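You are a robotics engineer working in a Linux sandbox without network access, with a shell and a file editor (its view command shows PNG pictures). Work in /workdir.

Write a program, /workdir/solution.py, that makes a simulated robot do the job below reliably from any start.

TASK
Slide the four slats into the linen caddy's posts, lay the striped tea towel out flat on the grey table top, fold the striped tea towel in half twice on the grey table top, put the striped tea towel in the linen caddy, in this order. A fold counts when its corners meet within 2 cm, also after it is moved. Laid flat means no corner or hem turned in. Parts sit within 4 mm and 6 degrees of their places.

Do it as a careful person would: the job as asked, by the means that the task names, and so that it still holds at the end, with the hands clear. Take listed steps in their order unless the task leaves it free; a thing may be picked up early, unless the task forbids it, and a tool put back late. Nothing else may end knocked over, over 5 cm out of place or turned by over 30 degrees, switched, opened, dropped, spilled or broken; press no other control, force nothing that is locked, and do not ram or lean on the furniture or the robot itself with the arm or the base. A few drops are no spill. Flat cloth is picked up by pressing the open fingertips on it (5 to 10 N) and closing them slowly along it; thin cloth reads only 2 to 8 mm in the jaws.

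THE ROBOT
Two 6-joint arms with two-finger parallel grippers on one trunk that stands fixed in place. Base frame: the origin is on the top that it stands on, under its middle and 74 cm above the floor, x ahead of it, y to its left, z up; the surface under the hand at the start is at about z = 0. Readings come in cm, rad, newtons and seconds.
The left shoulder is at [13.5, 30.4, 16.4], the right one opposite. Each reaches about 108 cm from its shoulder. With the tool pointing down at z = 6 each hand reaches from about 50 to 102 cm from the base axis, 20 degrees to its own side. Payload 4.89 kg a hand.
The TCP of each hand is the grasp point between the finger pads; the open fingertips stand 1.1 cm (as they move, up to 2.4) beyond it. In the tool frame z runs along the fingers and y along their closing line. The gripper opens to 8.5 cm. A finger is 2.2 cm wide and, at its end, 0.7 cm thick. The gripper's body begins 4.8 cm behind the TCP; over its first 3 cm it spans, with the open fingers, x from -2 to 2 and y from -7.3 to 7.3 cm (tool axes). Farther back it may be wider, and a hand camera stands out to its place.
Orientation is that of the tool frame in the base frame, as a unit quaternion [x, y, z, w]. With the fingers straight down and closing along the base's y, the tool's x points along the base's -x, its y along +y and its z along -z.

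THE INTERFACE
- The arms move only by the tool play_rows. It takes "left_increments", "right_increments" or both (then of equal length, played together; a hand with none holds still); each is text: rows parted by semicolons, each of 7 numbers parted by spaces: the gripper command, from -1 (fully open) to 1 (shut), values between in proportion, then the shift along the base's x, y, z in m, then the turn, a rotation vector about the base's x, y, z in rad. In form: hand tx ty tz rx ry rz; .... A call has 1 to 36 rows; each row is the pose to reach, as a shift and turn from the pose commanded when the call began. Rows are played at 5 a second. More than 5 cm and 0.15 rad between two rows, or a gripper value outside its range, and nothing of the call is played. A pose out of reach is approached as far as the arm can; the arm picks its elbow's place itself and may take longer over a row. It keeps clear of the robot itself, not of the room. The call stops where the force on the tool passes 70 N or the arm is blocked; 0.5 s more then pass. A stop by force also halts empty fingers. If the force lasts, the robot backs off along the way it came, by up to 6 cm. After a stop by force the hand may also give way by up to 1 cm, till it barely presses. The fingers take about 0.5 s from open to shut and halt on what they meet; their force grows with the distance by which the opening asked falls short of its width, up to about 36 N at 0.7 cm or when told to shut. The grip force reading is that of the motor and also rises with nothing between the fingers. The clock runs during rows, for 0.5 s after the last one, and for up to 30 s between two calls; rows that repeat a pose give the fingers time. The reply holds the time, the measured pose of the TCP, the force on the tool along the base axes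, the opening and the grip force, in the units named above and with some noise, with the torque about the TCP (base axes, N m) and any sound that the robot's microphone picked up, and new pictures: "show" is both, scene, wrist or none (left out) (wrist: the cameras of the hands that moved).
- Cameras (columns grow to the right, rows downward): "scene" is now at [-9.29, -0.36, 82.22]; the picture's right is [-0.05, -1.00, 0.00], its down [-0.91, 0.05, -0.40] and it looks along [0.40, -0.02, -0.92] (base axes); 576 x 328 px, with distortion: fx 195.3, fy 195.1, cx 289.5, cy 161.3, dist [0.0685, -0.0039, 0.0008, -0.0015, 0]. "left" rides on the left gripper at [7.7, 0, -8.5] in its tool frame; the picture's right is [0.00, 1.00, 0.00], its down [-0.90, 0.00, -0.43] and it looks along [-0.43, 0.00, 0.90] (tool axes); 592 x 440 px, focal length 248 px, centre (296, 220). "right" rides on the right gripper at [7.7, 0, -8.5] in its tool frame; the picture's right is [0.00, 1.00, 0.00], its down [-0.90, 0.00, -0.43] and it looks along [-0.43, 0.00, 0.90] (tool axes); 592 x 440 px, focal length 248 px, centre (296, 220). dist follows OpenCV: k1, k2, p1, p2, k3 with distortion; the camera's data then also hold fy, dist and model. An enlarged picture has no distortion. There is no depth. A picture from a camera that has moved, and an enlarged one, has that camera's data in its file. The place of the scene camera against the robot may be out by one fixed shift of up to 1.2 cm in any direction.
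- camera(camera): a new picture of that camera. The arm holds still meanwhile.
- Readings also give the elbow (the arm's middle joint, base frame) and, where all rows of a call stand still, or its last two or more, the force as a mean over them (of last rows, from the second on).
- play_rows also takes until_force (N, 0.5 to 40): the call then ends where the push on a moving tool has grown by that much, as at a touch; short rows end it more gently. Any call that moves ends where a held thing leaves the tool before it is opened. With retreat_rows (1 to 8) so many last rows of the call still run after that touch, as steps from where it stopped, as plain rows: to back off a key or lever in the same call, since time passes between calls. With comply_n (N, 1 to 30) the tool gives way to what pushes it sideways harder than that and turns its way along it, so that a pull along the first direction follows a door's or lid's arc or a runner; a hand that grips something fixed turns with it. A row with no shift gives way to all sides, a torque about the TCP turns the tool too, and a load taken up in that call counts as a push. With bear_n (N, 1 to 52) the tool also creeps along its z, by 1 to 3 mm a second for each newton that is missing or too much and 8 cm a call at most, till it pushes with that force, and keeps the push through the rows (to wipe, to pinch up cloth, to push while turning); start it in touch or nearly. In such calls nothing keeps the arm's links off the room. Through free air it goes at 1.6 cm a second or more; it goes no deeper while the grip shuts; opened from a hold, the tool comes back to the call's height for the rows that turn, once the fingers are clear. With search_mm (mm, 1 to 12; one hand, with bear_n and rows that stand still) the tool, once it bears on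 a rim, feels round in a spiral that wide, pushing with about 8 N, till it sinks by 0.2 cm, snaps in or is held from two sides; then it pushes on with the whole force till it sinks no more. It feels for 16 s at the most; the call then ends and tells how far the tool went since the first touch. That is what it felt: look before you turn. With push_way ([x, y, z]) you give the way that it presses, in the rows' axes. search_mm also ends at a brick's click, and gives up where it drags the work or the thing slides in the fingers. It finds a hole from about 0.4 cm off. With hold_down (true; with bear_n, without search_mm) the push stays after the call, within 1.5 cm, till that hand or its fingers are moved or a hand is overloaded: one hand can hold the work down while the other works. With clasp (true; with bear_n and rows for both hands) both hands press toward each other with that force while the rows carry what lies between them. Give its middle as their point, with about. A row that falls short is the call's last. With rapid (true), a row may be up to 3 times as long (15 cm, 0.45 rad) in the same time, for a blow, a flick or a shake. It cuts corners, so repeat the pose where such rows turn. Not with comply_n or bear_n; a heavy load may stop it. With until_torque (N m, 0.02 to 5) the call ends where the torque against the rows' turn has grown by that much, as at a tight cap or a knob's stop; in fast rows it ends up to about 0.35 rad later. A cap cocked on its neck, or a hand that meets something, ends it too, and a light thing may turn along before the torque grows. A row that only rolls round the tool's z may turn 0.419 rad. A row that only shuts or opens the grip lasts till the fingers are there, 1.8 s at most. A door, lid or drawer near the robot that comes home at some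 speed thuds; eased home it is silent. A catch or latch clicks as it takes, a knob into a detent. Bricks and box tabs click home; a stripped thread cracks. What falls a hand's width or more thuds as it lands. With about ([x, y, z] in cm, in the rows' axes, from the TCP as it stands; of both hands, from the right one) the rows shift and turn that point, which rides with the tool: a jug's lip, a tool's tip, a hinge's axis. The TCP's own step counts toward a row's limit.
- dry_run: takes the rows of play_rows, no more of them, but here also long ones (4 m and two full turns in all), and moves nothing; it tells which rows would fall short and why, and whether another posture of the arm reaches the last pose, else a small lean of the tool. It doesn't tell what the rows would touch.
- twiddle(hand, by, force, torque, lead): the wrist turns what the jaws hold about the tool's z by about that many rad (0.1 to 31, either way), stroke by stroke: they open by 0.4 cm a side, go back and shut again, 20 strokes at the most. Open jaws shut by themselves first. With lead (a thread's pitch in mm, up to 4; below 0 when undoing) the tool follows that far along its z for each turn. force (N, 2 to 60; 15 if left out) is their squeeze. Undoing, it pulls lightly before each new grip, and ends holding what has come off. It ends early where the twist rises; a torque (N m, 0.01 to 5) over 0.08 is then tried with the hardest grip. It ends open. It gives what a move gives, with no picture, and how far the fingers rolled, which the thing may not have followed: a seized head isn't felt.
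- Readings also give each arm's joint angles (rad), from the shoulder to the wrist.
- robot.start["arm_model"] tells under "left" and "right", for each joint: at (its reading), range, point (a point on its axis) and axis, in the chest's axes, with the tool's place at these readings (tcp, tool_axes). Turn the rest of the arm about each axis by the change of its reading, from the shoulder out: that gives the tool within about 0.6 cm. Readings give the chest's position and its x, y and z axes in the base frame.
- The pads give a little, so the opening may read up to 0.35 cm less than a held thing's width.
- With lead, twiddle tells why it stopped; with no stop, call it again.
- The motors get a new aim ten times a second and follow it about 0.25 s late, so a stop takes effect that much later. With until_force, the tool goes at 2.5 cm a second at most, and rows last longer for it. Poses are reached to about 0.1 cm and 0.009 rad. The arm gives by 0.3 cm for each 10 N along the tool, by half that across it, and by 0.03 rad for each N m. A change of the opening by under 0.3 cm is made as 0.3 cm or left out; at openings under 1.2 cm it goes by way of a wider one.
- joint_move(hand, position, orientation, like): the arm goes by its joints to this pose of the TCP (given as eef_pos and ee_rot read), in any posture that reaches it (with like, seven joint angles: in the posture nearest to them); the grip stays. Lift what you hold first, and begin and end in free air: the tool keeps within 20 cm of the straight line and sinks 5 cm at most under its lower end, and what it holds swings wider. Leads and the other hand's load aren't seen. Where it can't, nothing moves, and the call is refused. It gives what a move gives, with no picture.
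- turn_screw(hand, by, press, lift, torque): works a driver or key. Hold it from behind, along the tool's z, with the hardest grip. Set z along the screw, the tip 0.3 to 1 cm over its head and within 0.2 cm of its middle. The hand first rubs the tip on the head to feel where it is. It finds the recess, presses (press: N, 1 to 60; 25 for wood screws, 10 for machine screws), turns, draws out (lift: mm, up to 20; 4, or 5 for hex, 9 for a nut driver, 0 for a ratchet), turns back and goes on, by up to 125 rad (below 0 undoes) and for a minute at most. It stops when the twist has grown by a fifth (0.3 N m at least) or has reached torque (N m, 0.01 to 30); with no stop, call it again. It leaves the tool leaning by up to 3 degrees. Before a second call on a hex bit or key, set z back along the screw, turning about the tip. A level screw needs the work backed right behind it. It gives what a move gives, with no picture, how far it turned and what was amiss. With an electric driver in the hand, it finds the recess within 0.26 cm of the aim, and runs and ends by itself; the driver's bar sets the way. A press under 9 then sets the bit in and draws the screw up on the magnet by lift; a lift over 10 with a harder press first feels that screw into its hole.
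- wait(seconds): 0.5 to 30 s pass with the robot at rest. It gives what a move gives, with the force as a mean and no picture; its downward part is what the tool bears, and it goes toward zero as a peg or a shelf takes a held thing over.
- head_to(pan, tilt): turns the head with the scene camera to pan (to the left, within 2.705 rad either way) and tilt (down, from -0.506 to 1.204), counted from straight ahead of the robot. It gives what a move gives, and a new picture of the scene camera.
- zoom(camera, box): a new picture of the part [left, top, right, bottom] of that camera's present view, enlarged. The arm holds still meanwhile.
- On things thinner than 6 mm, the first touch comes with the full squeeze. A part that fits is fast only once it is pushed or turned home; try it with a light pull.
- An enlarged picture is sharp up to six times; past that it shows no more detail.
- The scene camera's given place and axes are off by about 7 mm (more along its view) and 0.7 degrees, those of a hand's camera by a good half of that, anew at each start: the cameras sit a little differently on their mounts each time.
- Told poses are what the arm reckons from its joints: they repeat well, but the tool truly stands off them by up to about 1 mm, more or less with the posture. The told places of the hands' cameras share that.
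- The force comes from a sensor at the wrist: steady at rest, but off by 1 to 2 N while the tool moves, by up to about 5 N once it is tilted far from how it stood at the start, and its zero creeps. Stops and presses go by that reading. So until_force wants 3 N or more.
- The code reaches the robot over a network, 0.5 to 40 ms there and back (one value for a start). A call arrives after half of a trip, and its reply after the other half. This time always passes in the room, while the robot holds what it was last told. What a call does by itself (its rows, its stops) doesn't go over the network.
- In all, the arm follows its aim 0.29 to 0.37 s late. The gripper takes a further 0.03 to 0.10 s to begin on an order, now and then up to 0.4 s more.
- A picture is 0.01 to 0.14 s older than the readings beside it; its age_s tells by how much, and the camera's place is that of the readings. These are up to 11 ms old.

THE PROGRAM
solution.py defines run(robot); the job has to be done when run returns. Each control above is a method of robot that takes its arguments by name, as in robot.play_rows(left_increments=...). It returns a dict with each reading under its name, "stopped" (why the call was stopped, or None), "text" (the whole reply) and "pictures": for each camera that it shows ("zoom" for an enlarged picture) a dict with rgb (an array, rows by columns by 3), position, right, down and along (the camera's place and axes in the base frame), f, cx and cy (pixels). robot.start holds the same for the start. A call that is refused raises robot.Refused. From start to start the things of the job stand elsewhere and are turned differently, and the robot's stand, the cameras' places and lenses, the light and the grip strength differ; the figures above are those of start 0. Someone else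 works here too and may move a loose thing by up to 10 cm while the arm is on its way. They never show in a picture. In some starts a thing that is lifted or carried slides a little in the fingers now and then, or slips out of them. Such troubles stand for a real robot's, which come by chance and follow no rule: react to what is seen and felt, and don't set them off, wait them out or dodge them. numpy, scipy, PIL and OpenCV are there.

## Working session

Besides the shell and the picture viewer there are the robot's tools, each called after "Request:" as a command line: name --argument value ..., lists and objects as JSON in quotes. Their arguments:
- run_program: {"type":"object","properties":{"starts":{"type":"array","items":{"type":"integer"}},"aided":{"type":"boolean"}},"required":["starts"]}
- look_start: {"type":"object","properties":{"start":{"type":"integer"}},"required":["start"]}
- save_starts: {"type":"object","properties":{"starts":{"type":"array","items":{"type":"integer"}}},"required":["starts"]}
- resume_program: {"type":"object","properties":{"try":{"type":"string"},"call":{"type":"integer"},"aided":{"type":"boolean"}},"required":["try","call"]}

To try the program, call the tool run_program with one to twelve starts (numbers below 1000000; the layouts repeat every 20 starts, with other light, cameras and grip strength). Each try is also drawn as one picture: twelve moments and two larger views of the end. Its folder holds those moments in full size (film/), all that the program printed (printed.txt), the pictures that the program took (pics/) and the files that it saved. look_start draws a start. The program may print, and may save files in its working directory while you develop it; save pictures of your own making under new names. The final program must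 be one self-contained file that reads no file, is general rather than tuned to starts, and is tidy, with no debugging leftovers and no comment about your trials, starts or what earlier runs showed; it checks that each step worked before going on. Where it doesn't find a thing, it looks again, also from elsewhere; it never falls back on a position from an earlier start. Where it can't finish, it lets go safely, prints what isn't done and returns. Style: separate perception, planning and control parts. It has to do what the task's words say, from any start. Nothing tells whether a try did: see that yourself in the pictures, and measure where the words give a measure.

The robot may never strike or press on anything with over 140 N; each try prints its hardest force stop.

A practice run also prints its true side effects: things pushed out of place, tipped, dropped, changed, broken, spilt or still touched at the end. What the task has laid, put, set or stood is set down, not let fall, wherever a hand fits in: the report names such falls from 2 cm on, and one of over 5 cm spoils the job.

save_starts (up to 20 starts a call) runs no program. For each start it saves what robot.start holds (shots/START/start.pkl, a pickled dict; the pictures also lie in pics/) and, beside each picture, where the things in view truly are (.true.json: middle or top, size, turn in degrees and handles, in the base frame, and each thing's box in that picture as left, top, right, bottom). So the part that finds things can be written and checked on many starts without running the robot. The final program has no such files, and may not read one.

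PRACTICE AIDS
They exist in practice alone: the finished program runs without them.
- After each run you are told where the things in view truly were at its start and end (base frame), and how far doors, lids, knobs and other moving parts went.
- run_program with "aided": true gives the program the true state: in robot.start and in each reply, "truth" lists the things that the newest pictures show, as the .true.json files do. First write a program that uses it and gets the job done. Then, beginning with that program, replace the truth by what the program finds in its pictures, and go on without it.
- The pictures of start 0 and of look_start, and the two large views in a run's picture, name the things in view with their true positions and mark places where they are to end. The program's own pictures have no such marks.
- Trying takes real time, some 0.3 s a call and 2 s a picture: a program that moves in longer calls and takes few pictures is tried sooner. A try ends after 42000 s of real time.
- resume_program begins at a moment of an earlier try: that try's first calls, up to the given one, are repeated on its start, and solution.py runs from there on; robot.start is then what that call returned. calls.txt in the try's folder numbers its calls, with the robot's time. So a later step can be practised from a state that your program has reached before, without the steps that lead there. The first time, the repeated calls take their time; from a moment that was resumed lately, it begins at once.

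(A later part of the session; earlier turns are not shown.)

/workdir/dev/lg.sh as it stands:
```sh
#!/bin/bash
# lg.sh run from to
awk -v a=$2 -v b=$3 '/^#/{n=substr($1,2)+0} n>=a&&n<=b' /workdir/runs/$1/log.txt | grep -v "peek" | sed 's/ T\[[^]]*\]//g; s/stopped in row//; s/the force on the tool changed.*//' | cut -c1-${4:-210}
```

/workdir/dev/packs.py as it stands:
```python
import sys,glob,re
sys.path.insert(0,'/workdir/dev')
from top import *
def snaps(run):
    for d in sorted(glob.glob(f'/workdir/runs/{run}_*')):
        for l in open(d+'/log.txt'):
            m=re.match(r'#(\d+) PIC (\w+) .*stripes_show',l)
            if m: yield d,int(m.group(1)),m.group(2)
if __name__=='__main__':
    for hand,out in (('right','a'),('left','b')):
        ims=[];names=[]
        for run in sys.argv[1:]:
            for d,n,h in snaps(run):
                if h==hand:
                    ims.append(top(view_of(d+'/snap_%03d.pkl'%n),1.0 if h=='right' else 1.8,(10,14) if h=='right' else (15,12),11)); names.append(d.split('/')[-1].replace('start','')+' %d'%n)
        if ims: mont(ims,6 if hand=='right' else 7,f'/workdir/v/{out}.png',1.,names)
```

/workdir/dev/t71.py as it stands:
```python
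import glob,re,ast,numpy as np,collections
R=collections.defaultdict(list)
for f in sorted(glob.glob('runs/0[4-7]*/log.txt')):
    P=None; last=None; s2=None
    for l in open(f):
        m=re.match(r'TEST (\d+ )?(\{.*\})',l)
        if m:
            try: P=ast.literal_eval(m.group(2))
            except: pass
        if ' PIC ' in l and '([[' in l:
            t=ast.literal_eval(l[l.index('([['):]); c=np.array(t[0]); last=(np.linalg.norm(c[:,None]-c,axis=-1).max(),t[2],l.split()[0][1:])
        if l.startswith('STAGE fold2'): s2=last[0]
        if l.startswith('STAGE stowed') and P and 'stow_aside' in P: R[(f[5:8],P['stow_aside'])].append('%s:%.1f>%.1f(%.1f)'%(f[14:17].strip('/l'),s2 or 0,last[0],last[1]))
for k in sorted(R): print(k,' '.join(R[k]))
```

```bash
cd /workdir && python3 dev/seq.py 112; sed -i "s#runs/0\[4-7\]\*#runs/11[2-9]*#" dev/t71.py && python3 dev/t71.py; python3 dev/packs.py 112; grep -h "SETBACK" runs/112*/log.txt | head -30
```

```text
237 t=1253.3 [0.21] UP [0.45] [0.74] HEM [#195 a1.01 m1.4 u1.3 z0.1,1.3] HEM [#217 flat z1.3,0.4] HEM [#239 a0.99 m2.6 u1.7 z0.1,1.2] HEM [#261 flat z1.3,1.3] HEM [#282 a0.93 m5.8 u2.1 z1.8,1.3] HEM [#305 flat z1.3,1.4] UP [0.48] [0.60] HEM [#370 a0.99 m1.9 u1.0 z0.1,0.1] HEM [#394 flat z0.8,1.7] HEM [#426 flat z1.3,0.7] HEM [#455 flat z0.7,1.6] HEM [#483 flat z1.2,0.9] F1 [0.52] F2 [0.47] F2 [0.47] F2 [0.47] F2 [0.26] STOW [0.27]
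238 t=818.8 SB:Setback: stopped in row 12 (left !0.0 SB:Setback: stopped in row 11 (righ SB:Setback: stopped in row 7 (left [0.21] UP [0.48] [0.88] HEM [#362 flat z1.2,1.1] F1 [0.53] F2 [0.50] F2 [0.50] F2 [0.51] F2 [0.26] STOW [0.26]
239 t=795.8 SB:Setback: stopped in row 3 (left !0.0 [0.21] UP [0.46] [0.59] HEM [0.88] HEM [#240 flat z0.1,1.4] HEM [#270 a0.93 m4.0 u1.8 z2.3,0.8] HEM [#293 flat z1.3,1.4] F1 [0.53] F2 [0.50] F2 [0.48] F2 [0.47] F2 [0.26] STOW [0.26]
240 t=582.9 [0.21] UP [0.46] [0.59] HEM [#196 flat z0.9,1.0] F1 [0.53] F2 [0.50] F2 [0.49] F2 [0.49] F2 [0.27] STOW [0.26]
241 t=562.4 [0.21] UP [0.47] [0.89] HEM [#192 flat z1.2,1.2] F1 [0.53] F2 [0.50] F2 [0.50] F2 [0.50] F2 [0.26] STOW [0.27]
242 t=749.0 [0.21] UP [0.52] [0.56] HEM [0.88] HEM [#215 flat z1.2,1.4] HEM [#236 a0.91 m5.8 u2.7 z0.5,1.0] HEM [#259 flat z1.1,1.3] F1 [0.52] F2 [0.49] F2 [0.49] F2 [0.49] F2 [0.27] STOW [0.26]
243 t=631.6 [0.22] UP [0.39] [0.54] HEM [0.81] HEM [#215 flat z1.2,1.4] F1 [0.52] F2 [0.49] F2 [0.49] F2 [0.47] F2 [0.27] STOW [0.26]
244 t=681.6 SB:Setback: the fingers don't get r !2.2 [0.21] UP [0.38] [0.54] HEM [0.85] HEM [#265 flat z1.2,1.3] F1 [0.52] F2 [0.50] F2 [0.50] F2 [0.50] F2 [0.27] STOW [0.26]
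245 t=820.3 [0.21] UP [0.44] [#174 a0.98 m2.1 u2.2 z0.1,0.2] HEM [#199 flat z1.2,0.8] HEM [#232 flat z0.1,1.3] HEM [#264 flat z1.3,0.7] HEM [#294 flat z1.1,1.4] F1 [0.52] F2 [0.49] F2 [0.49] F2 [0.48] F2 [0.27] STOW [0.26]
246 t=554.6 [0.21] UP [0.42] [0.88] HEM [#188 flat z1.2,1.2] F1 [0.53] F2 [0.50] F2 [0.49] F2 [0.50] F2 [0.27] STOW [0.25]
247 t=775.1 [0.21] UP [0.42] [0.56] HEM [0.87] HEM [#225 flat z1.0,1.5] HEM [#256 flat z0.1,1.1] HEM [#288 flat z1.4,1.8] F1 [0.52] F2 [0.50] F2 [0.49] F2 [0.49] F2 [0.26] STOW [0.26]
248 t=619.0 SB:Setback: stopped in row 6 (left !0.0 [0.21] UP [0.45] [#198 a0.91 m6.5 u2.3 z0.1,0.1] HEM [#220 flat z1.3,1.1] F1 [0.53] F2 [0.50] F2 [0.50] F2 [0.50] F2 [0.27] STOW [0.25]
('112', 3.2) 237:3.2>3.2(3.4) 240:1.1>1.0(3.7) 243:1.1>0.8(3.1) 246:1.0>0.8(3.9)
('112', 4.0) 238:1.1>1.2(3.8) 241:1.4>1.7(3.9) 244:1.1>0.9(3.2) 247:1.6>1.1(3.4)
('112', 4.8) 239:1.2>1.0(3.6) 242:1.3>1.2(3.0) 245:1.5>1.4(3.4) 248:1.2>1.4(3.5)
SETBACK Setback: stopped in row 12 (left hand): the held thing left the tool; the commanded pose is now the measured one
SETBACK Setback: stopped in row 11 (right hand): the held thing left the tool; the commanded pose is now the measured one
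SETBACK Setback: stopped in row 7 (left hand): the held thing left the tool; the commanded pose is now the measured one
SETBACK Setback: stopped in row 3 (left hand): the held thing left the tool; the commanded pose is now the measured one
SETBACK Setback: the fingers don't get round the slat
SETBACK Setback: stopped in row 6 (left hand): the held thing left the tool; the commanded pose is now the measured one
```

View /workdir/v/a.png

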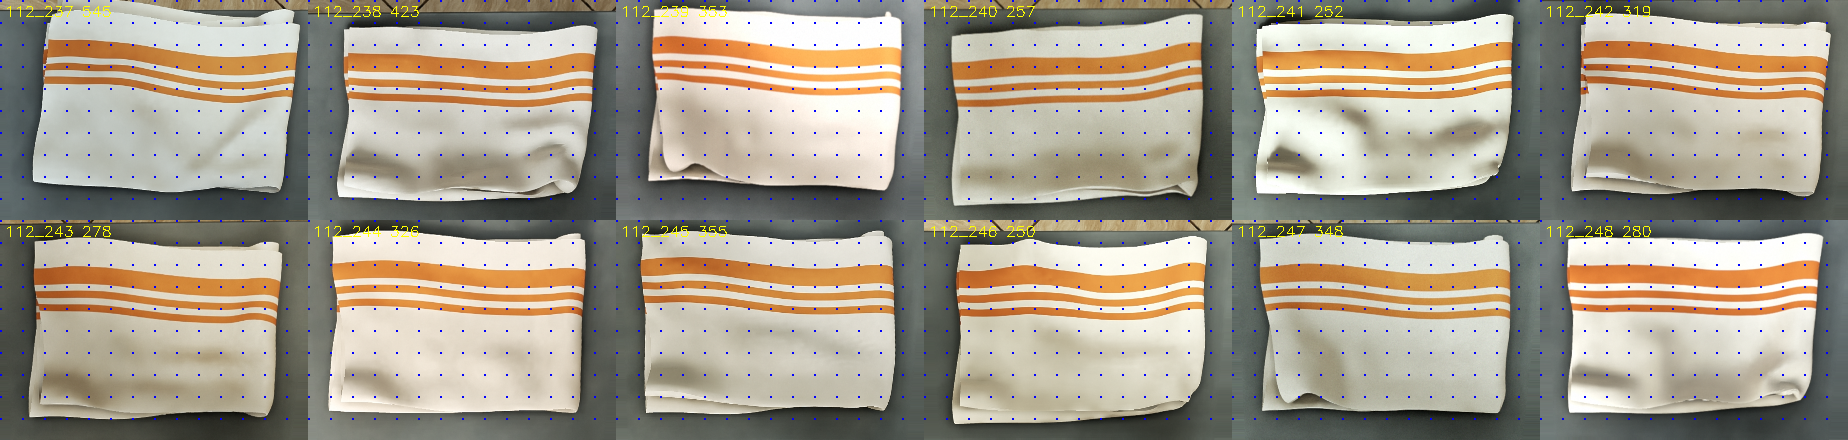

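View /workdir/v/b.png

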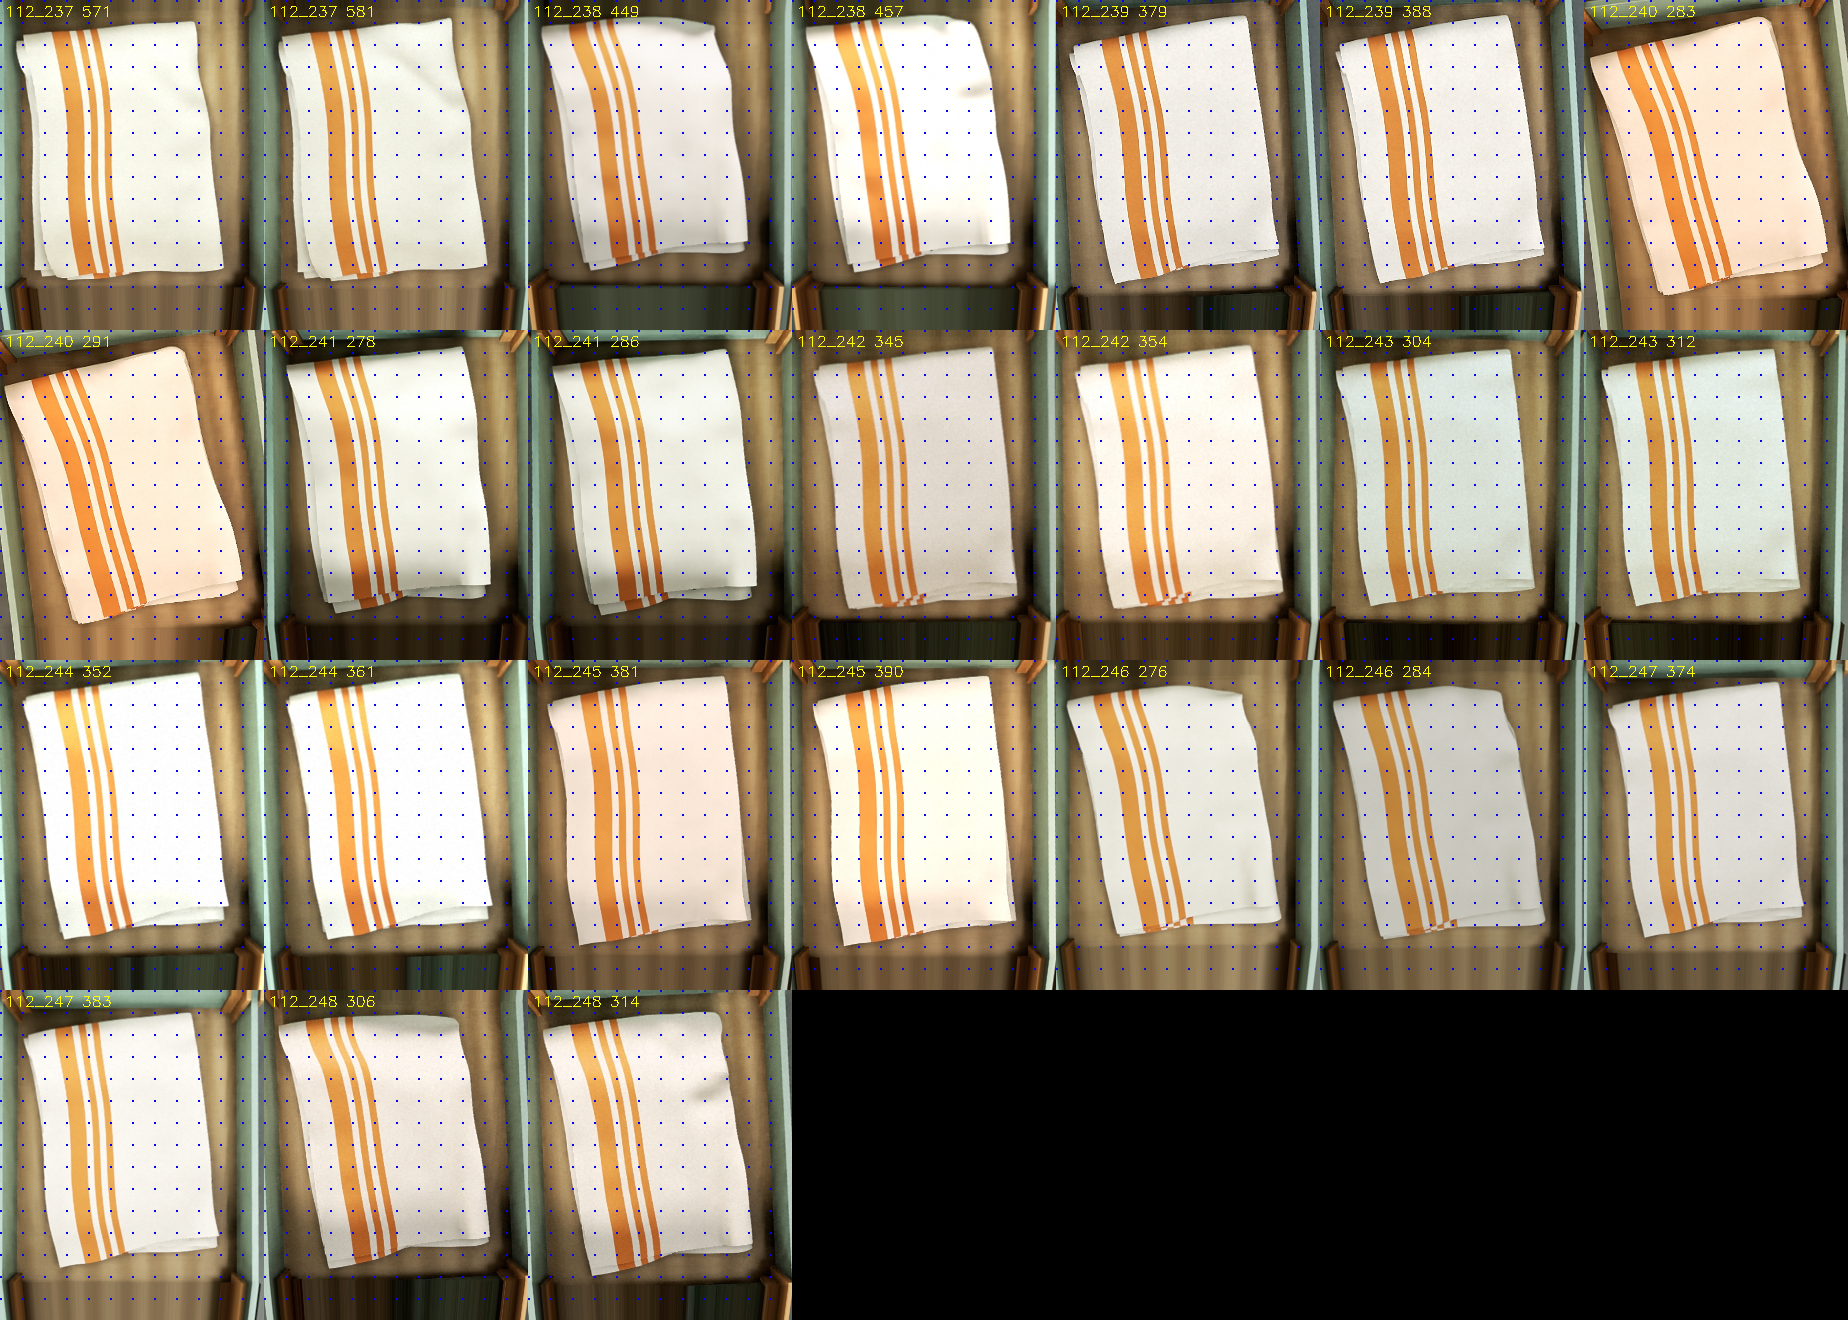

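```bash
cd /workdir && dev/lg.sh 112_start237 478 560 260
```

```text
#478 t=1013.6 /keep_trying/flatten/lay_out/carry/lead/complete | l [36.46, -16.07, 2.99] y-89.6 F[0.9, 0.7, -1.1] op0.27 | r [36.08, -57.74, 2.96] y90.2 F[1.2, 1.1, 0.8] op0.24 
#479 t=1015.1 read/keep_trying/flatten/lay_out/stroke_off/grip | l [36.46, -16.07, 2.99] y-89.6 F[0.9, 1.2, -1.0] op3.6 | r [36.07, -57.74, 2.96] y90.2 F[1.2, 0.8, 0.7] op3.64 
#480 t=1018.2 _trying/flatten/lay_out/stroke_off/lead/complete | l [31.46, -16.05, 6.48] y-89.6 F[1.4, 0.8, -1.5] op3.6 | r [31.09, -57.76, 6.46] y90.2 F[0.6, 1.1, 0.0] op3.64 
#481 t=1023.5 /fetch/look/overview/glance/travel/move/complete | l [48.37, 54.01, 30.02] y0.1 F[-0.5, 0.7, -1.2] op8.52 | r [45.95, -33.6, 44.55] y0.1 F[0.6, 0.6, 0.0] op8.52 
#482 t=1024.5 ng/flatten/timed/fetch/look/overview/glance/rest | l [48.37, 53.99, 30.02] y0.1 F[-0.6, 0.4, -1.0] op8.52 | r [45.95, -33.63, 44.56] y0.3 F[0.3, 0.5, -0.2] op8.52 
#483 PIC right ng/flatten/timed/fetch/look/overview/glance/look ([[64.8, -13.7, 0.1], [33.9, -13.9, 1.2], [33.1, -59.5, 0.9], [64.0, -59.6, 0.1]], 1.0, 1.4)
TOWEL  area 1.03 size [31.46 46.38 30.98 46.39] uneven 1.2 oblong [[33.6, -13.6], [65.1, -13.7], [63.9, -60.1], [32.9, -60.0]] [([33.0, -59.9], 1.01), ([63.8, -60.0], 0.94), ([65.0, -13.8], 0.98), ([33.7, -13.7], 0.98)]
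#484 t=1029.3 _trying/flatten/rim_heights/travel/move/complete | l [43.36, -15.98, 7.44] y-90.4 F[-0.1, 0.0, -0.6] op3.64 | r [42.49, -58.08, 7.45] y89.6 F[-0.1, 1.4, 0.3] op3.6 
#485 t=1030.3 empt/spread/keep_trying/flatten/rim_heights/rest | l [43.39, -15.96, 7.46] y-90.3 F[0.0, 0.4, -0.2] op3.64 | r [42.49, -58.06, 7.46] y89.6 F[-0.2, 1.4, 0.5] op3.6 
#486 PIC left empt/spread/keep_trying/flatten/rim_heights/look ([[64.8, -13.7, 0.1], [33.9, -13.9, 1.2], [33.1, -59.5, 0.9], [64.0, -59.6, 0.1]], 1.0, 1.4)
#487 PIC right empt/spread/keep_trying/flatten/rim_heights/look ([[64.8, -13.7, 0.1], [33.9, -13.9, 1.2], [33.1, -59.5, 0.9], [64.0, -59.6, 0.1]], 1.0, 1.4)
#488 t=1031.7 _trying/flatten/rim_heights/travel/move/complete | l [34.42, -15.75, 7.45] y-90.3 F[1.0, 1.1, -1.1] op3.64 | r [33.5, -57.87, 7.44] y89.5 F[0.6, 1.1, 0.4] op3.6 
#489 t=1032.7 empt/spread/keep_trying/flatten/rim_heights/rest | l [34.42, -15.76, 7.45] y-90.3 F[0.7, 0.9, -1.0] op3.64 | r [33.48, -57.85, 7.43] y89.6 F[0.6, 0.7, 0.6] op3.6 
#490 PIC left empt/spread/keep_trying/flatten/rim_heights/look ([[64.8, -13.7, 0.1], [33.9, -13.9, 1.2], [33.1, -59.5, 0.9], [64.0, -59.6, 0.1]], 1.0, 1.4)
#491 PIC right empt/spread/keep_trying/flatten/rim_heights/look ([[64.8, -13.7, 0.1], [33.9, -13.9, 1.2], [33.1, -59.5, 0.9], [64.0, -59.6, 0.1]], 1.0, 1.4)
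STAGE flat 491
#492 t=1033.6 tempt/fold_lengthwise/pinch/travel/move/complete | l [34.43, -15.79, 3.98] y-90.3 F[0.9, 0.1, -1.1] op3.64 | r [33.43, -57.85, 3.98] y89.6 F[-0.3, 1.0, 0.8] op3.6 
#493 t=1035.6 pt/fold_lengthwise/pinch/close/gather/touch/push | l [34.46, -15.82, 2.46] y-90.3 F[0.7, 0.2, -0.2] op3.64 STOP  8 (left hand): 
#494 t=1037.6 pt/fold_lengthwise/pinch/close/gather/touch/push | r [33.44, -57.9, 2.48] y89.6 F[0.5, 1.2, 1.4] op3.6 STOP  7 (right hand): 
#495 t=1038.6 pt/fold_lengthwise/pinch/close/gather/touch/push | r [33.42, -57.89, 2.47] y89.6 F[0.5, 1.1, 2.2] op3.64 STOP  2 (right hand): 
#496 t=1040.5 rying/attempt/fold_lengthwise/pinch/close/gather | l [36.15, -15.83, 2.56] y-90.4 F[-1.2, -0.1, 1.9] op0.2 | r [35.18, -57.92, 2.59] y89.7 F[-0.5, 1.5, 2.7] op0.44 
#497 t=1042.1 engthwise/pinch/close/gather/shift/move/complete | l [36.15, -15.8, 4.43] y-90.3 F[0.3, 0.8, -1.6] op0.2 | r [35.16, -57.89, 4.47] y89.6 F[0.4, 0.9, -0.2] op0.15 
  > pinch True (0.0s)
#498 t=1049.0 ying/attempt/fold_lengthwise/carry/lead/complete | l [64.14, -16.0, 3.95] y-90.3 F[-0.1, 0.2, -0.4] op0.2 | r [62.96, -58.01, 3.93] y89.4 F[-0.3, 0.7, 0.2] op0.15 
#499 t=1050.1 ut_away/keep_trying/attempt/fold_lengthwise/grip | l [64.13, -16.0, 3.95] y-90.3 F[0.0, 0.3, -0.4] op1.6 | r [62.96, -58.01, 3.93] y89.4 F[-0.4, 0.6, 0.1] op1.56 
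#500 t=1053.8 eep_trying/attempt/fold_lengthwise/lead/complete | l [67.52, -16.04, 8.46] y-90.5 F[-0.3, 1.3, -1.1] op1.6 | r [66.38, -58.07, 8.4] y89.4 F[0.5, 0.8, -0.1] op1.56 
#501 t=1059.0 e/look/look/overview/glance/travel/move/complete | l [48.31, 53.94, 29.99] y0.3 F[0.4, 0.5, -1.2] op8.48 | r [45.94, -33.62, 44.55] y0.3 F[0.4, 0.4, 0.1] op8.52 
#502 t=1060.0 t/fold_lengthwise/look/look/overview/glance/rest | l [48.33, 53.93, 29.99] y0.3 F[0.4, 0.8, -1.2] op8.48 | r [45.96, -33.64, 44.55] y0.4 F[0.4, 0.7, 0.2] op8.52 
#503 PIC right t/fold_lengthwise/look/look/overview/glance/look ([[64.5, -13.7, 0.1], [64.9, -14.3, 1.0], [63.7, -59.7, 1.2], [63.5, -59.6, 0.1]], 0.52, 1.9)
TOWEL  area 0.52 size [16.28 46.27 15.87 46.8 ] uneven 0.6 oblong [[49.2, -14.2], [65.5, -14.1], [64.4, -60.4], [48.5, -61.0]] [([64.2, -60.2], 0.98), ([65.4, -14.2], 0.96)]
STAGE fold1 503
  > lies_folded True (0.0s)
#504 t=1064.7 g/attempt/fold_across/slide/travel/move/complete | r [57.71, -55.38, 3.96] y89.0 F[0.7, 0.9, 0.5] op7.51 
#505 t=1067.2 keep_trying/attempt/fold_across/slide/touch/push | r [57.74, -55.39, 1.77] y89.0 F[0.0, 1.2, 2.8] op7.51 STOP  10 (right hand): 
#506 t=1069.9 _away/keep_trying/attempt/fold_across/slide/drag | r [58.73, -68.31, 1.75] y90.2 F[0.2, 2.3, 3.0] op7.57 
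#507 t=1074.4 s/look/look/overview/glance/travel/move/complete | l [48.33, 53.93, 30.0] y0.3 F[0.2, 0.7, -1.2] op8.48 | r [46.08, -33.54, 44.49] y0.2 F[0.1, 1.1, 0.6] op8.52 
#508 t=1075.4 tempt/fold_across/look/look/overview/glance/rest | l [48.33, 53.93, 30.0] y0.3 F[0.3, 0.5, -1.3] op8.48 | r [46.09, -33.55, 44.49] y0.2 F[0.2, 0.8, 0.4] op8.52 
#509 PIC right tempt/fold_across/look/look/overview/glance/look ([[67.3, -26.5, 0.1], [67.7, -27.2, 0.7], [64.6, -72.7, 0.5], [64.4, -72.1, -0.8]], 0.52, 1.9)
TOWEL  area 0.47 size [14.21 43.55 15.87 43.74] uneven 0.6 oblong [[52.0, -26.6], [66.2, -26.6], [65.4, -70.1], [49.5, -70.3]] [([65.3, -70.0], 1.07)]
#510 t=1079.8 s/look/look/overview/glance/travel/move/complete | l [45.32, -11.61, 44.58] y0.4 F[1.0, 0.3, -1.3] op8.48 | r [48.02, -42.01, 29.88] y0.3 F[-0.2, 0.8, 0.0] op8.52 
#511 t=1080.8 tempt/fold_across/look/look/overview/glance/rest | l [45.33, -11.59, 44.57] y0.4 F[1.1, 0.8, -1.1] op8.48 | r [48.02, -41.98, 29.89] y0.3 F[-0.2, 0.7, 0.0] op8.52 
#512 PIC left tempt/fold_across/look/look/overview/glance/look ([[67.3, -26.5, 0.1], [67.7, -27.2, 0.7], [64.6, -72.7, 0.5], [64.4, -72.1, -0.8]], 0.52, 1.9)
TOWEL  area 0.47 size [14.4  43.47 16.02 43.6 ] uneven 4.4 oblong [[51.8, -26.7], [66.2, -26.7], [65.3, -70.2], [49.2, -70.3]] []
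#513 t=1084.4 t/fold_across/bend_up/scoop/travel/move/complete | r [64.65, -80.36, 12.71] y-0.3 F[-1.0, 1.5, 0.9] op6.04 
#514 t=1087.5 /attempt/fold_across/bend_up/scoop/lead/complete | r [64.66, -72.64, 0.32] y-0.0 F[-2.9, 2.5, 0.4] op6.04 
#515 t=1089.0 ay/keep_trying/attempt/fold_across/bend_up/scoop | r [64.68, -73.42, 0.91] y-0.0 F[-3.2, 2.5, 0.8] op2.36 
#516 t=1090.1 ep_trying/attempt/fold_across/bend_up/scoop/grip | r [64.68, -73.42, 0.91] y-0.0 F[-3.0, 2.4, 0.7] op0.24 
#517 t=1096.3 trying/attempt/fold_across/bend_up/lead/complete | r [64.39, -73.4, 1.36] y-0.2 F[-3.0, 2.4, 0.9] op0.24 
#518 t=1097.6 ying/attempt/fold_across/bend_up/leave_edge/grip | r [64.39, -73.4, 1.35] y-0.2 F[-2.8, 2.4, 0.5] op6.0 
#519 t=1100.7 mpt/fold_across/bend_up/leave_edge/lead/complete | r [64.57, -80.3, 12.7] y-0.2 F[-1.1, 1.3, 0.6] op6.0 
#520 t=1101.8 g/attempt/fold_across/scoop/travel/move/complete | r [61.54, -80.35, 12.65] y-0.3 F[-0.9, 2.1, 0.6] op6.0 
#521 t=1104.8 p_trying/attempt/fold_across/scoop/lead/complete | r [61.53, -72.68, 0.28] y0.1 F[-2.9, 2.1, 1.0] op6.0 
#522 t=1106.3 o/put_away/keep_trying/attempt/fold_across/scoop | r [61.56, -73.44, 0.87] y0.1 F[-2.4, 2.6, 0.2] op2.45 
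#523 t=1107.4 _away/keep_trying/attempt/fold_across/scoop/grip | r [61.56, -73.43, 0.92] y0.1 F[-2.8, 3.2, 2.9] op0.27 
#524 t=1108.3 s/look/look/overview/glance/travel/move/complete | l [45.33, -11.59, 44.57] y0.4 F[0.7, 1.0, -1.5] op8.48 
#525 t=1109.3 tempt/fold_across/look/look/overview/glance/rest | l [45.33, -11.59, 44.57] y0.4 F[1.0, 1.0, -1.4] op8.48 | r [61.56, -73.43, 0.91] y0.1 F[-3.1, 3.1, 3.2] op0.27 
#526 PIC left tempt/fold_across/look/look/overview/glance/look ([[67.3, -26.9, 0.1], [67.7, -27.5, 0.8], [64.5, -72.8, 1.1], [64.5, -72.4, -0.3]], 0.52, 1.8)
TOWEL  area 0.47 size [14.51 43.35 16.95 43.02] uneven 0.7 oblong [[51.6, -27.3], [66.1, -26.9], [66.1, -70.3], [49.1, -70.3]] [([66.0, -70.2], 0.47)]
#527 t=1113.7 _trying/attempt/fold_across/travel/move/complete | l [48.3, 53.95, 30.02] y0.2 F[0.7, 0.5, -1.4] op8.48 
#528 t=1121.6 p_trying/attempt/fold_across/carry/lead/complete | r [53.67, -55.66, 14.51] y32.8 F[-0.6, 1.4, 0.4] op0.27 
#529 t=1129.5 p_trying/attempt/fold_across/carry/lead/complete | r [62.5, -25.88, 2.72] y0.1 F[-0.7, 0.6, 0.4] op0.27 
#530 t=1131.1 ay/keep_trying/attempt/fold_across/lead/complete | r [62.48, -25.89, 3.34] y0.1 F[-0.4, 0.7, -0.2] op1.36 
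#531 t=1133.3 ay/keep_trying/attempt/fold_across/lead/complete | r [62.54, -21.71, 3.31] y0.1 F[-0.3, -0.4, -0.7] op1.36 
#532 t=1135.6 ay/keep_trying/attempt/fold_across/lead/complete | r [62.57, -21.66, 12.06] y0.2 F[0.6, 0.3, -0.1] op1.36 
#533 t=1139.3 /attempt/fold_across/smooth/travel/move/complete | r [62.59, -30.27, 3.56] y-44.6 F[0.4, 1.1, 0.4] op0.56 
#534 t=1140.8 _trying/attempt/fold_across/smooth/move/complete | r [65.47, -27.46, 3.59] y-44.6 F[0.5, 0.2, 0.0] op0.56 
#535 t=1142.3 ying/attempt/fold_across/smooth/press/touch/push | r [65.49, -27.45, 2.89] y-44.6 F[0.3, 1.3, 2.3] op0.56 STOP  5 (right hand): 
#536 t=1143.8 g/attempt/fold_across/smooth/press/move/complete | r [65.45, -27.42, 12.99] y-44.6 F[-0.1, 0.2, 0.2] op0.56 
#537 t=1146.8 ing/attempt/fold_across/pat/travel/move/complete | r [53.75, -47.76, 7.41] y-44.6 F[0.0, 1.1, 0.5] op1.45 
#538 t=1149.5 _trying/attempt/fold_across/pat/press/touch/push | r [53.76, -47.74, 4.44] y-44.6 F[0.2, 1.1, 0.7] op1.45 
#539 t=1151.0 _trying/attempt/fold_across/pat/press/touch/push | r [53.79, -47.72, 3.66] y-44.6 F[0.1, 0.2, 0.1] op1.45 STOP  5 (right hand): 
#540 t=1152.5 _trying/attempt/fold_across/pat/press/touch/push | r [53.81, -47.69, 3.1] y-44.6 F[0.5, 1.1, 2.1] op1.45 STOP  5 (right hand): 
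#541 t=1154.0 ying/attempt/fold_across/pat/press/move/complete | r [53.74, -47.74, 13.0] y-44.6 F[-0.2, 1.2, -0.1] op1.45 
#542 t=1156.9 s/look/look/overview/glance/travel/move/complete | l [48.3, 53.94, 30.02] y0.2 F[0.2, 0.4, -1.5] op8.48 | r [46.12, -33.58, 44.47] y0.3 F[0.4, 0.5, 0.1] op8.48 
#543 t=1157.9 tempt/fold_across/look/look/overview/glance/rest | l [48.3, 53.93, 30.02] y0.2 F[0.1, 0.5, -1.5] op8.48 | r [46.13, -33.59, 44.47] y0.1 F[0.3, 0.6, 0.0] op8.48 
#544 PIC right tempt/fold_across/look/look/overview/glance/look ([[67.8, -27.9, 0.1], [68.2, -28.6, 0.6], [65.5, -27.0, 0.2], [65.4, -27.6, 1.9]], 0.28, 2.6)
TOWEL  area 0.26 size [15.37 22.44 16.38 22.69] uneven 0.8 oblong [[50.8, -25.7], [66.1, -27.2], [66.2, -49.6], [49.8, -48.4]] [([65.4, -50.2], 0.83), ([66.0, -27.3], 1.05)]
STAGE fold2 544
  > lies_folded True (0.0s)
#545 PIC right o/put_away/keep_trying/attempt/stripes_show/look ([[67.8, -27.9, 0.1], [68.2, -28.6, 0.6], [65.5, -27.0, 0.2], [65.4, -27.6, 1.9]], 0.28, 2.6)
  > stripes_run_through True (0.0s)
#546 t=1162.5 p_trying/attempt/stow/slide/travel/move/complete | r [59.65, -33.53, 3.93] y89.2 F[0.2, 0.9, 0.4] op7.48 
#547 t=1164.9 t_away/keep_trying/attempt/stow/slide/touch/push | r [59.69, -33.52, 1.95] y89.2 F[-0.3, 0.8, 2.1] op7.48 STOP  9 (right hand): 
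#548 t=1172.8 go/put_away/keep_trying/attempt/stow/slide/drag | r [50.94, -56.6, 1.84] y-34.3 F[0.2, 2.1, 3.8] op7.57 
#549 t=1177.0 go/put_away/keep_trying/attempt/stow/slide/drag | r [47.08, -66.99, 1.86] y-89.8 F[1.0, 1.9, 3.9] op7.57 
#550 t=1181.7 empt/stow/measure/view_from/travel/move/complete | l [50.37, 7.41, 31.73] y0.3 F[0.3, 1.7, -0.8] op8.48 | r [48.04, -42.02, 29.85] y-0.2 F[-0.3, 0.1, -0.1] op7.48 
#551 t=1182.7 /keep_trying/attempt/stow/measure/view_from/rest | l [50.37, 7.41, 31.73] y0.3 F[0.2, 1.6, -0.8] op8.48 | r [48.05, -42.02, 29.84] y-0.2 F[-0.2, 0.4, 0.1] op7.48 
#552 PIC left /keep_trying/attempt/stow/measure/view_from/look ([[39.3, -72.7, -0.7], [38.8, -72.2, 0.2], [41.5, -73.4, -0.5], [41.4, -73.1, 1.4]], 0.27, 2.6)
#553 t=1186.3 ing/attempt/stow/stand_back/travel/move/complete | l [48.32, 53.97, 30.01] y0.1 F[0.0, -0.4, -0.5] op8.48 | r [48.05, -42.02, 29.84] y-0.2 F[-0.1, 0.1, 0.2] op7.48 
#554 t=1189.6 p_trying/attempt/stow/scoop/travel/move/complete | r [43.81, -80.4, 12.59] y-0.1 F[-1.2, 1.4, 1.1] op5.97 
#555 t=1192.7 way/keep_trying/attempt/stow/scoop/lead/complete | r [43.88, -72.76, 0.21] y0.1 F[-3.1, 2.2, 0.4] op5.97 
#556 t=1194.2 go/put_away/keep_trying/attempt/stow/scoop | r [43.83, -73.47, 0.78] y0.0 F[-2.3, 2.0, 0.5] op2.45 
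#557 t=1195.3 go/put_away/keep_trying/attempt/stow/scoop/grip | r [43.82, -73.37, 0.97] y0.0 F[-2.8, 3.6, 7.0] op0.48 
#558 t=1201.0 way/keep_trying/attempt/stow/carry/lead/complete | r [44.99, -56.71, 30.97] y0.2 F[-0.3, -0.1, -0.7] op0.44 
#559 t=1206.7 way/keep_trying/attempt/stow/carry/lead/complete | r [60.63, 3.97, 30.88] y-89.7 F[-0.6, 1.6, 0.0] op0.44 
#560 t=1214.0 way/keep_trying/attempt/stow/carry/lead/complete | r [36.29, 11.95, 5.48] y-89.7 F[0.0, 0.9, 0.7] op0.44 
```

```bash
cd /workdir && cat src/40_cloth.py; ls runs/112_start237 | head -80; cat dev/top.py
```

```text
# ======================================================================================
# Perception: the table and the towel
# ======================================================================================

TOWEL_MAP = Grid((16.0, -84.0), (82.0, 45.0), 0.15)
OUTLINE_STEP = 0.25
CLOTH_TOP = 0.25
NEAR_LEFT, FAR_LEFT, FAR_RIGHT, NEAR_RIGHT = range(4)
FAR, NEAR = 1, 3
QUARTERS = np.array([[-1, 1], [1, 1], [1, -1], [-1, -1]])


@dataclass(frozen=True)
class Room:
    """The free part of the table: its far edge, its right edge and the caddy on its left."""
    far: float
    right: float
    caddy: Body

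    @property
    def left(self):
        return float(self.caddy.corners()[:, 1].min())


def find_room(view, caddy):
    """The table's grey ends ahead of the camera and to its right; the floor beyond is warmer, or washed out."""
    rgb, seen = view.from_above(TOWEL_MAP, 0.0)
    tone = tones_against_table(rgb, seen)
    grey = seen & (tone[..., WARMTH] < 0.11) & (tone[..., LIGHTNESS] > -1.0) & (rgb[..., 0] < 243)
    row, column = TOWEL_MAP.cells(view.camera.place).astype(int)
    band = int(18.0 / TOWEL_MAP.cell)
    rows = np.flatnonzero(ndimage.median_filter(grey[:, column - band:column + band].mean(axis=1), 15) > 0.5)
    columns = np.flatnonzero(ndimage.median_filter(grey[max(row - band, 0):row + band].mean(axis=0), 15) > 0.5)
    return Room(*TOWEL_MAP.places([rows[-1] + 0.5, columns[0] - 0.5]), caddy) if len(rows) and len(columns) else None


def disc(radius):
    size = 2 * int(round(radius / TOWEL_MAP.cell)) + 1
    return cv2.getStructuringElement(cv2.MORPH_ELLIPSE, (size, size))


def grown(mask, radius):
    change = cv2.dilate if radius > 0 else cv2.erode
    return change(mask.astype(np.uint8), disc(abs(radius))).astype(bool)


def parts_touching(mask, seeds):
    labels = ndimage.label(mask)[0]
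    return mask & np.isin(labels, labels[seeds])


def hidden_by(points, view, z):
    """The cells at this height that lie behind the hull of these points."""
    eye = view.camera.place
    shadow = eye + (points - eye) * (eye[2] - z) / (eye[2] - points[:, 2:])
    cells = cv2.convexHull(np.round(TOWEL_MAP.cells(shadow)[:, ::-1]).astype(np.int32))
    return cv2.fillConvexPoly(np.zeros(TOWEL_MAP.shape, np.uint8), cells, 1).astype(bool)


def towel_cells(rgb, clear):
    """The cells of the towel and of its stripes. Shadows and sheen are soft, the towel's edge is sharp."""
    tone = tones_against_table(rgb, clear)
    stripes = clear & (tone[..., WARMTH] > 0.45) & (tone[..., LIGHTNESS] > -0.9)
    if stripes.sum() * TOWEL_MAP.cell ** 2 < 1.0:
        return None
    red = np.log(cv2.GaussianBlur(rgb[..., 0], (0, 0), 0.8) + 12.0)
    white = np.percentile(red[grown(stripes, 1.0) & clear], 80)
    grey = np.median(np.r_[red[clear & (red < white - 0.25)], white - 0.25])
    slope = np.hypot(*np.gradient(red)) / TOWEL_MAP.cell
    sheen = (tone[..., WARMTH] < 0.02) & (red < white - 0.035)
    plain = grown(clear & (slope < 0.2) & (sheen | (red < (grey + white) / 2)), -0.45) & ~grown(stripes, 2.0)
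    warm = clear & (tone[..., WARMTH] > 0.13) & grown(stripes, 3.2) & ~grown(stripes, 0.45) | stripes
    markers = np.zeros(TOWEL_MAP.shape, np.int32)
    markers[parts_touching(plain, grown(~clear, 1.0))] = 1
    markers[warm | (clear & ~sheen & (red > white - 0.15 * (white - grey)))] = 2
    levels = np.where(clear, np.clip(120 * (red - white) + 230, 30, 255), 0).astype(np.uint8)
    basin = clear & (cv2.watershed(np.dstack([levels] * 3), markers) != 1)
    nearest = ndimage.distance_transform_edt(grown(basin | ~clear, 0.45), return_distances=False, return_indices=True)
    beside = red[tuple(nearest)]
    cells = grown(grown(basin & (red > beside + np.clip((white - beside) / 2, 0.03, 0.15)) | warm, 0.3), -0.3)
    return ndimage.binary_fill_holes(cells), stripes


@dataclass(frozen=True)
class Corner:
    """A point of the outline, with the ways from it along the hem and along the short edge.

    The score tells how well the stripes and the angle there suit a true corner of the towel, the
    freedom how much bare table lies beside its two edges.
    """
    place: np.ndarray
    hem: np.ndarray
    edge: np.ndarray
    score: float
    freedom: float

    @property
    def is_true(self):
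        return self.score > 0.7

    @property
    def inward(self):
        return unit(self.hem + self.edge)

    @property
    def across(self):
        """The way into the towel that is square to the hem."""
        return np.sign(left_of(self.hem) @ self.edge) * left_of(self.hem)


class Towel:
    """The towel as it lies: its cells on the map, its outline and the corners of that."""

    def __init__(self, cells, stripes):
        self.cells, self.stripes = cells, stripes
        self.area = cells.sum() * TOWEL_MAP.cell ** 2
        contour = max(cv2.findContours(cells.astype(np.uint8), cv2.RETR_EXTERNAL, cv2.CHAIN_APPROX_NONE)[0], key=len)
        points = ndimage.gaussian_filter1d(TOWEL_MAP.places(contour[:, 0, ::-1]), 1.0, axis=0, mode="wrap")
        run = np.r_[0.0, np.cumsum(np.linalg.norm(np.diff(points, axis=0), axis=1))]
        self.outline = np.column_stack([np.interp(np.arange(0, run[-1], OUTLINE_STEP), run, part) for part in points.T])
        angle = wrap(np.radians(cv2.minAreaRect(self.outline.astype(np.float32))[2]), np.pi / 2)
        self.axes = np.array([direction(angle), left_of(direction(angle))])
        self.corners = [self.corner_at(index) for index in self.bends()]

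    @staticmethod
    def among(cells, stripes):
        """The patch of these cells that has most of the stripes, if it is large enough."""
        labels, count = ndimage.label(cells)
        patch = cells & (labels == np.argmax(ndimage.sum_labels(cells & grown(stripes, 4.0), labels, range(count + 1))))
        return Towel(patch, stripes) if patch.sum() * TOWEL_MAP.cell ** 2 > 20.0 else None

    @staticmethod
    def on_table(view, room):
        """The towel on the free part of the table, if it is there."""
        rgb, seen = view.from_above(TOWEL_MAP, CLOTH_TOP)
        x, y, _ = np.moveaxis(TOWEL_MAP.points(0.0), -1, 0)
        free = (x < room.far) & (y > room.right) & ~hidden_by(room.caddy.corners(), view, CLOTH_TOP)
        found = towel_cells(rgb, ndimage.binary_erosion(seen & free & (y < room.caddy.pose.place[1]), disc(0.45)))
        return found and Towel.among(*found)

    @staticmethod
    def in_caddy(view, caddy):
        """What shows of the towel against the caddy's wooden floor, if anything does."""
        rgb, seen = view.from_above(TOWEL_MAP, CADDY_FLOOR + CLOTH_TOP)
        warmth = tones_against_table(rgb, seen)[..., WARMTH]
        inside = caddy.pose.outward(block((0.0, 0.0), POST_PLACE - 0.7, 0.0) + CADDY_FLOOR * UP)
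        white = grown(hidden_by(inside, view, CADDY_FLOOR + CLOTH_TOP) & (warmth < 0.3), -0.3)
        cells = ndimage.binary_fill_holes(grown(grown(white, 3.0), -2.7))
        return Towel.among(cells, cells & (warmth > 0.45))

    def bends(self):
        """Where the outline turns sharply outward."""
        span = int(2.0 / OUTLINE_STEP)
        before = unit(self.outline - np.roll(self.outline, span, axis=0))
        after = unit(np.roll(self.outline, -span, axis=0) - self.outline)
        turn = np.arctan2(before[:, 0] * after[:, 1] - before[:, 1] * after[:, 0], (before * after).sum(axis=1))
        turn *= np.sign(turn.sum())
        return np.flatnonzero((turn > 0.55) & (turn == ndimage.maximum_filter1d(turn, 2 * span + 1, mode="wrap")))

    def corner_at(self, index):
        place = self.outline[index]
        steps = np.arange(int(0.5 / OUTLINE_STEP), int(3.5 / OUTLINE_STEP))
        arms = [self.outline.take(index + side * steps, axis=0, mode="wrap") for side in (-1, 1)]
        ways = [unit(arm[len(arm) // 2:].mean(axis=0) - arm[:len(arm) // 2].mean(axis=0)) for arm in arms]
        crookedness = sum(np.std(arm @ left_of(way)) for arm, way in zip(arms, ways))
        shape = np.clip(1.1 - (ways[0] @ ways[1]) ** 2 - crookedness, 0.0, 1.1)
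        beside = [place + run * way - other for way, other in (ways, ways[::-1]) for run in np.arange(0.0, 8.0, 0.25)]
        freedom = 1.0 - TOWEL_MAP.sample(self.cells, beside).mean()
        return max((Corner(place, hem, edge, shape * self.stripe_match(place, hem, edge), freedom)
                    for hem, edge in (ways, ways[::-1])), key=lambda corner: corner.score)

    def stripe_match(self, place, hem, edge):
        """The share of lines across the hem on which a white band is followed by the wide stripe."""
        depths = np.arange(0.4, 4.6, 0.15)
        lines = place + np.arange(0.7, 4.0, 0.5)[:, None, None] * hem + depths[:, None] * edge
        orange = TOWEL_MAP.sample(self.stripes, lines) > 0.5
        first = depths[orange.argmax(axis=1)]
        return float(np.mean((1.3 < first) & (first < 3.2) & (orange.sum(axis=1) >= 5)))

    def hem_shows(self, start, end):
        """Whether a stripe lies open beside most of this line."""
        across = np.arange(-4.5, 4.5, 0.3)[:, None] * left_of(unit(end - start))
        lines = np.linspace(start, end, 24)[3:-3, None] + across
        return (TOWEL_MAP.sample(self.stripes, lines) > 0.5).any(axis=1).mean() > 0.8

    def oblong(self):
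        """The outline's outermost points: near left, far left, far right and near right."""
        return np.array([self.outline[np.argmax(self.outline @ way)] + 0.15 * way for way in unit(QUARTERS @ self.axes)])

    def squared(self, index):
        """The oblong's corner as it would lie if its tip weren't turned up."""
        across, along = QUARTERS[index][:, None] * self.axes
        near = self.outline[np.linalg.norm(self.outline - self.oblong()[index], axis=1) < 3.0]
        return Corner((near @ across).max() * across + (near @ along).max() * along, -along, -across, 1.0, 1.0)

    def hem(self, side):
        """The corners of the far or the near hem, one for each hand."""
        return dict(zip(HANDS, map(self.squared, (FAR_LEFT, FAR_RIGHT) if side == FAR else (NEAR_LEFT, NEAR_RIGHT))))

    def size(self):
        """The lengths of the oblong's left, far, right and near side."""
        corners = self.oblong()
        return np.linalg.norm(np.roll(corners, -1, axis=0) - corners, axis=1)

    def unevenness(self):
        """How far the outline strays from the oblong's sides."""
        corners = self.oblong().astype(np.float32)
        return max(abs(cv2.pointPolygonTest(corners, tuple(point), True)) for point in self.outline)

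    def misfit(self, short, long):
        """How far the oblong's sides are from these lengths."""
        return float(np.abs(self.size() - [short, long] * 2).max())

    def turned_in(self):
        """The oblong's corners at which no true corner shows."""
        return [index for index, place in enumerate(self.oblong())
                if not any(corner.is_true and distance(corner.place, place) < 1.0 for corner in self.corners)]

    def lies_open(self):
        return self.area > 0.85 * TOWEL_LONG * TOWEL_SHORT and self.misfit(TOWEL_SHORT, TOWEL_LONG) < 8.0

    def lies_flat(self):
        return (not self.turned_in() and self.misfit(TOWEL_SHORT, TOWEL_LONG) < 1.3
                and self.area > 0.96 * TOWEL_LONG * TOWEL_SHORT and self.unevenness() < 1.9)

    def lies_folded(self, times, slack):
        sides = TOWEL_SHORT / 2, TOWEL_LONG / times
        return max(min(self.misfit(*sides), self.misfit(*sides[::-1])), self.unevenness()) < slack


def stripes_run_through(view, corners):
    """Whether all three stripes show along a folded towel, so that no flap lies on it; its first side is a long one."""
    sides = np.linspace(corners[0], corners[1], 30), np.linspace(corners[3], corners[2], 30)
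    lines = np.linspace(*sides, 200, axis=1)[3:-3, 6:-6]
    warmth = ndimage.gaussian_filter1d(tones(view.colours(view.pixels(lines)))[..., WARMTH], 1.0, axis=1)
    orange = warmth > np.percentile(warmth, [30, 95]) @ [0.55, 0.45]
    return np.mean((orange[:, 1:] & ~orange[:, :-1]).sum(axis=1) >= 3) > 0.9


def rim_height(views, corner):
    """How far the hem's rim stands above the wide stripe near this corner, from their parallax in two views."""
    depths = np.arange(-3.0, 6.0, 0.04)
    lines = (at_height(corner.place) + np.arange(0.8, 3.0, 0.2)[:, None, None] * at_height(corner.hem)
             + depths[:, None] * at_height(corner.edge))
    widths = []
    for view in views:
        rgb = ndimage.gaussian_filter1d(view.colours(view.pixels(lines)), 1.5, axis=1)
        warmth = tones(rgb)[..., WARMTH]
        stripe = depths[np.argmax(warmth > np.percentile(warmth, [15, 90]) @ [0.55, 0.45], axis=1)]
        rise = np.gradient(np.log(rgb[..., 0] + 12.0), axis=1) * (depths < stripe[:, None] - 0.4)
        widths.append(stripe - depths[np.argmax(rise, axis=1)])
    parallax = np.median(widths[0] - widths[1])
    first, second = (view.camera.place for view in views)
    return first[2] * parallax / (distance(first, second) + abs(parallax))
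calls.txt
film
film.png
log.txt
pics
printed.txt
snap_003.pkl
snap_006.pkl
snap_009.pkl
snap_012.pkl
snap_015.pkl
snap_018.pkl
snap_021.pkl
snap_024.pkl
snap_027.pkl
snap_030.pkl
snap_032.pkl
snap_035.pkl
snap_038.pkl
snap_041.pkl
snap_043.pkl
snap_050.pkl
snap_063.pkl
snap_064.pkl
snap_066.pkl
snap_073.pkl
snap_086.pkl
snap_087.pkl
snap_089.pkl
snap_096.pkl
snap_109.pkl
snap_110.pkl
snap_112.pkl
snap_119.pkl
snap_132.pkl
snap_135.pkl
snap_148.pkl
snap_173.pkl
snap_195.pkl
snap_217.pkl
snap_239.pkl
snap_261.pkl
snap_282.pkl
snap_305.pkl
snap_319.pkl
snap_345.pkl
snap_370.pkl
snap_394.pkl
snap_397.pkl
snap_398.pkl
snap_401.pkl
snap_402.pkl
snap_426.pkl
snap_429.pkl
snap_430.pkl
snap_433.pkl
snap_434.pkl
snap_455.pkl
snap_458.pkl
snap_459.pkl
snap_462.pkl
snap_463.pkl
snap_483.pkl
snap_486.pkl
snap_487.pkl
snap_490.pkl
snap_491.pkl
snap_503.pkl
snap_509.pkl
snap_512.pkl
snap_526.pkl
snap_544.pkl
snap_545.pkl
snap_552.pkl
snap_570.pkl
snap_571.pkl
snap_580.pkl
snap_581.pkl
solution.py
import sys,glob,cv2,json,pickle,numpy as np,runpy
sys.path.insert(0,'/workdir/dev')
from mont import mont
S=runpy.run_path('/workdir/old/final_v1.py')
View=S['View']
def view_of(f):
    if f.endswith('.pkl'): return View.of(pickle.load(open(f,'rb'))['pic'])
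    j=json.load(open(f[:-4]+'.json')); j['rgb']=cv2.imread(f)[...,::-1].copy(); return View.of(j)
def top(v,z,half=(11,15),px=16,c=None,grid=True):
    if c is None:
        d=v.camera.turn.apply(np.r_[(v.size/2-v.centre)/v.focal,1]); c=v.camera.place+d*(z-v.camera.place[2])/d[2]
    xs=c[0]+half[0]-np.arange(2*half[0]*px)/px; ys=c[1]+half[1]-np.arange(2*half[1]*px)/px
    P=np.stack(np.broadcast_arrays(xs[:,None],ys[None],z),-1)
    im=v.colours(v.pixels(P)).clip(0,255).astype(np.uint8)[...,::-1].copy()
    if grid: im[::2*px,::2*px]=im[1::2*px,::2*px]=im[::2*px,1::2*px]=im[1::2*px,1::2*px]=(255,0,0)
    return im
if __name__=='__main__':
    ims=[];names=[];k=int(sys.argv[2])
    for d in sorted(glob.glob(f'runs/{sys.argv[1]}_*')):
        z=sorted(glob.glob(d+'/pics/*zoom.png'))
        ims.append(top(view_of(z[k]),1.0 if k==-4 else 1.8,(10,14) if k==-4 else (15,12),17)); names.append(d[-3:])
    mont(ims,4,sys.argv[3],1.,names)
```

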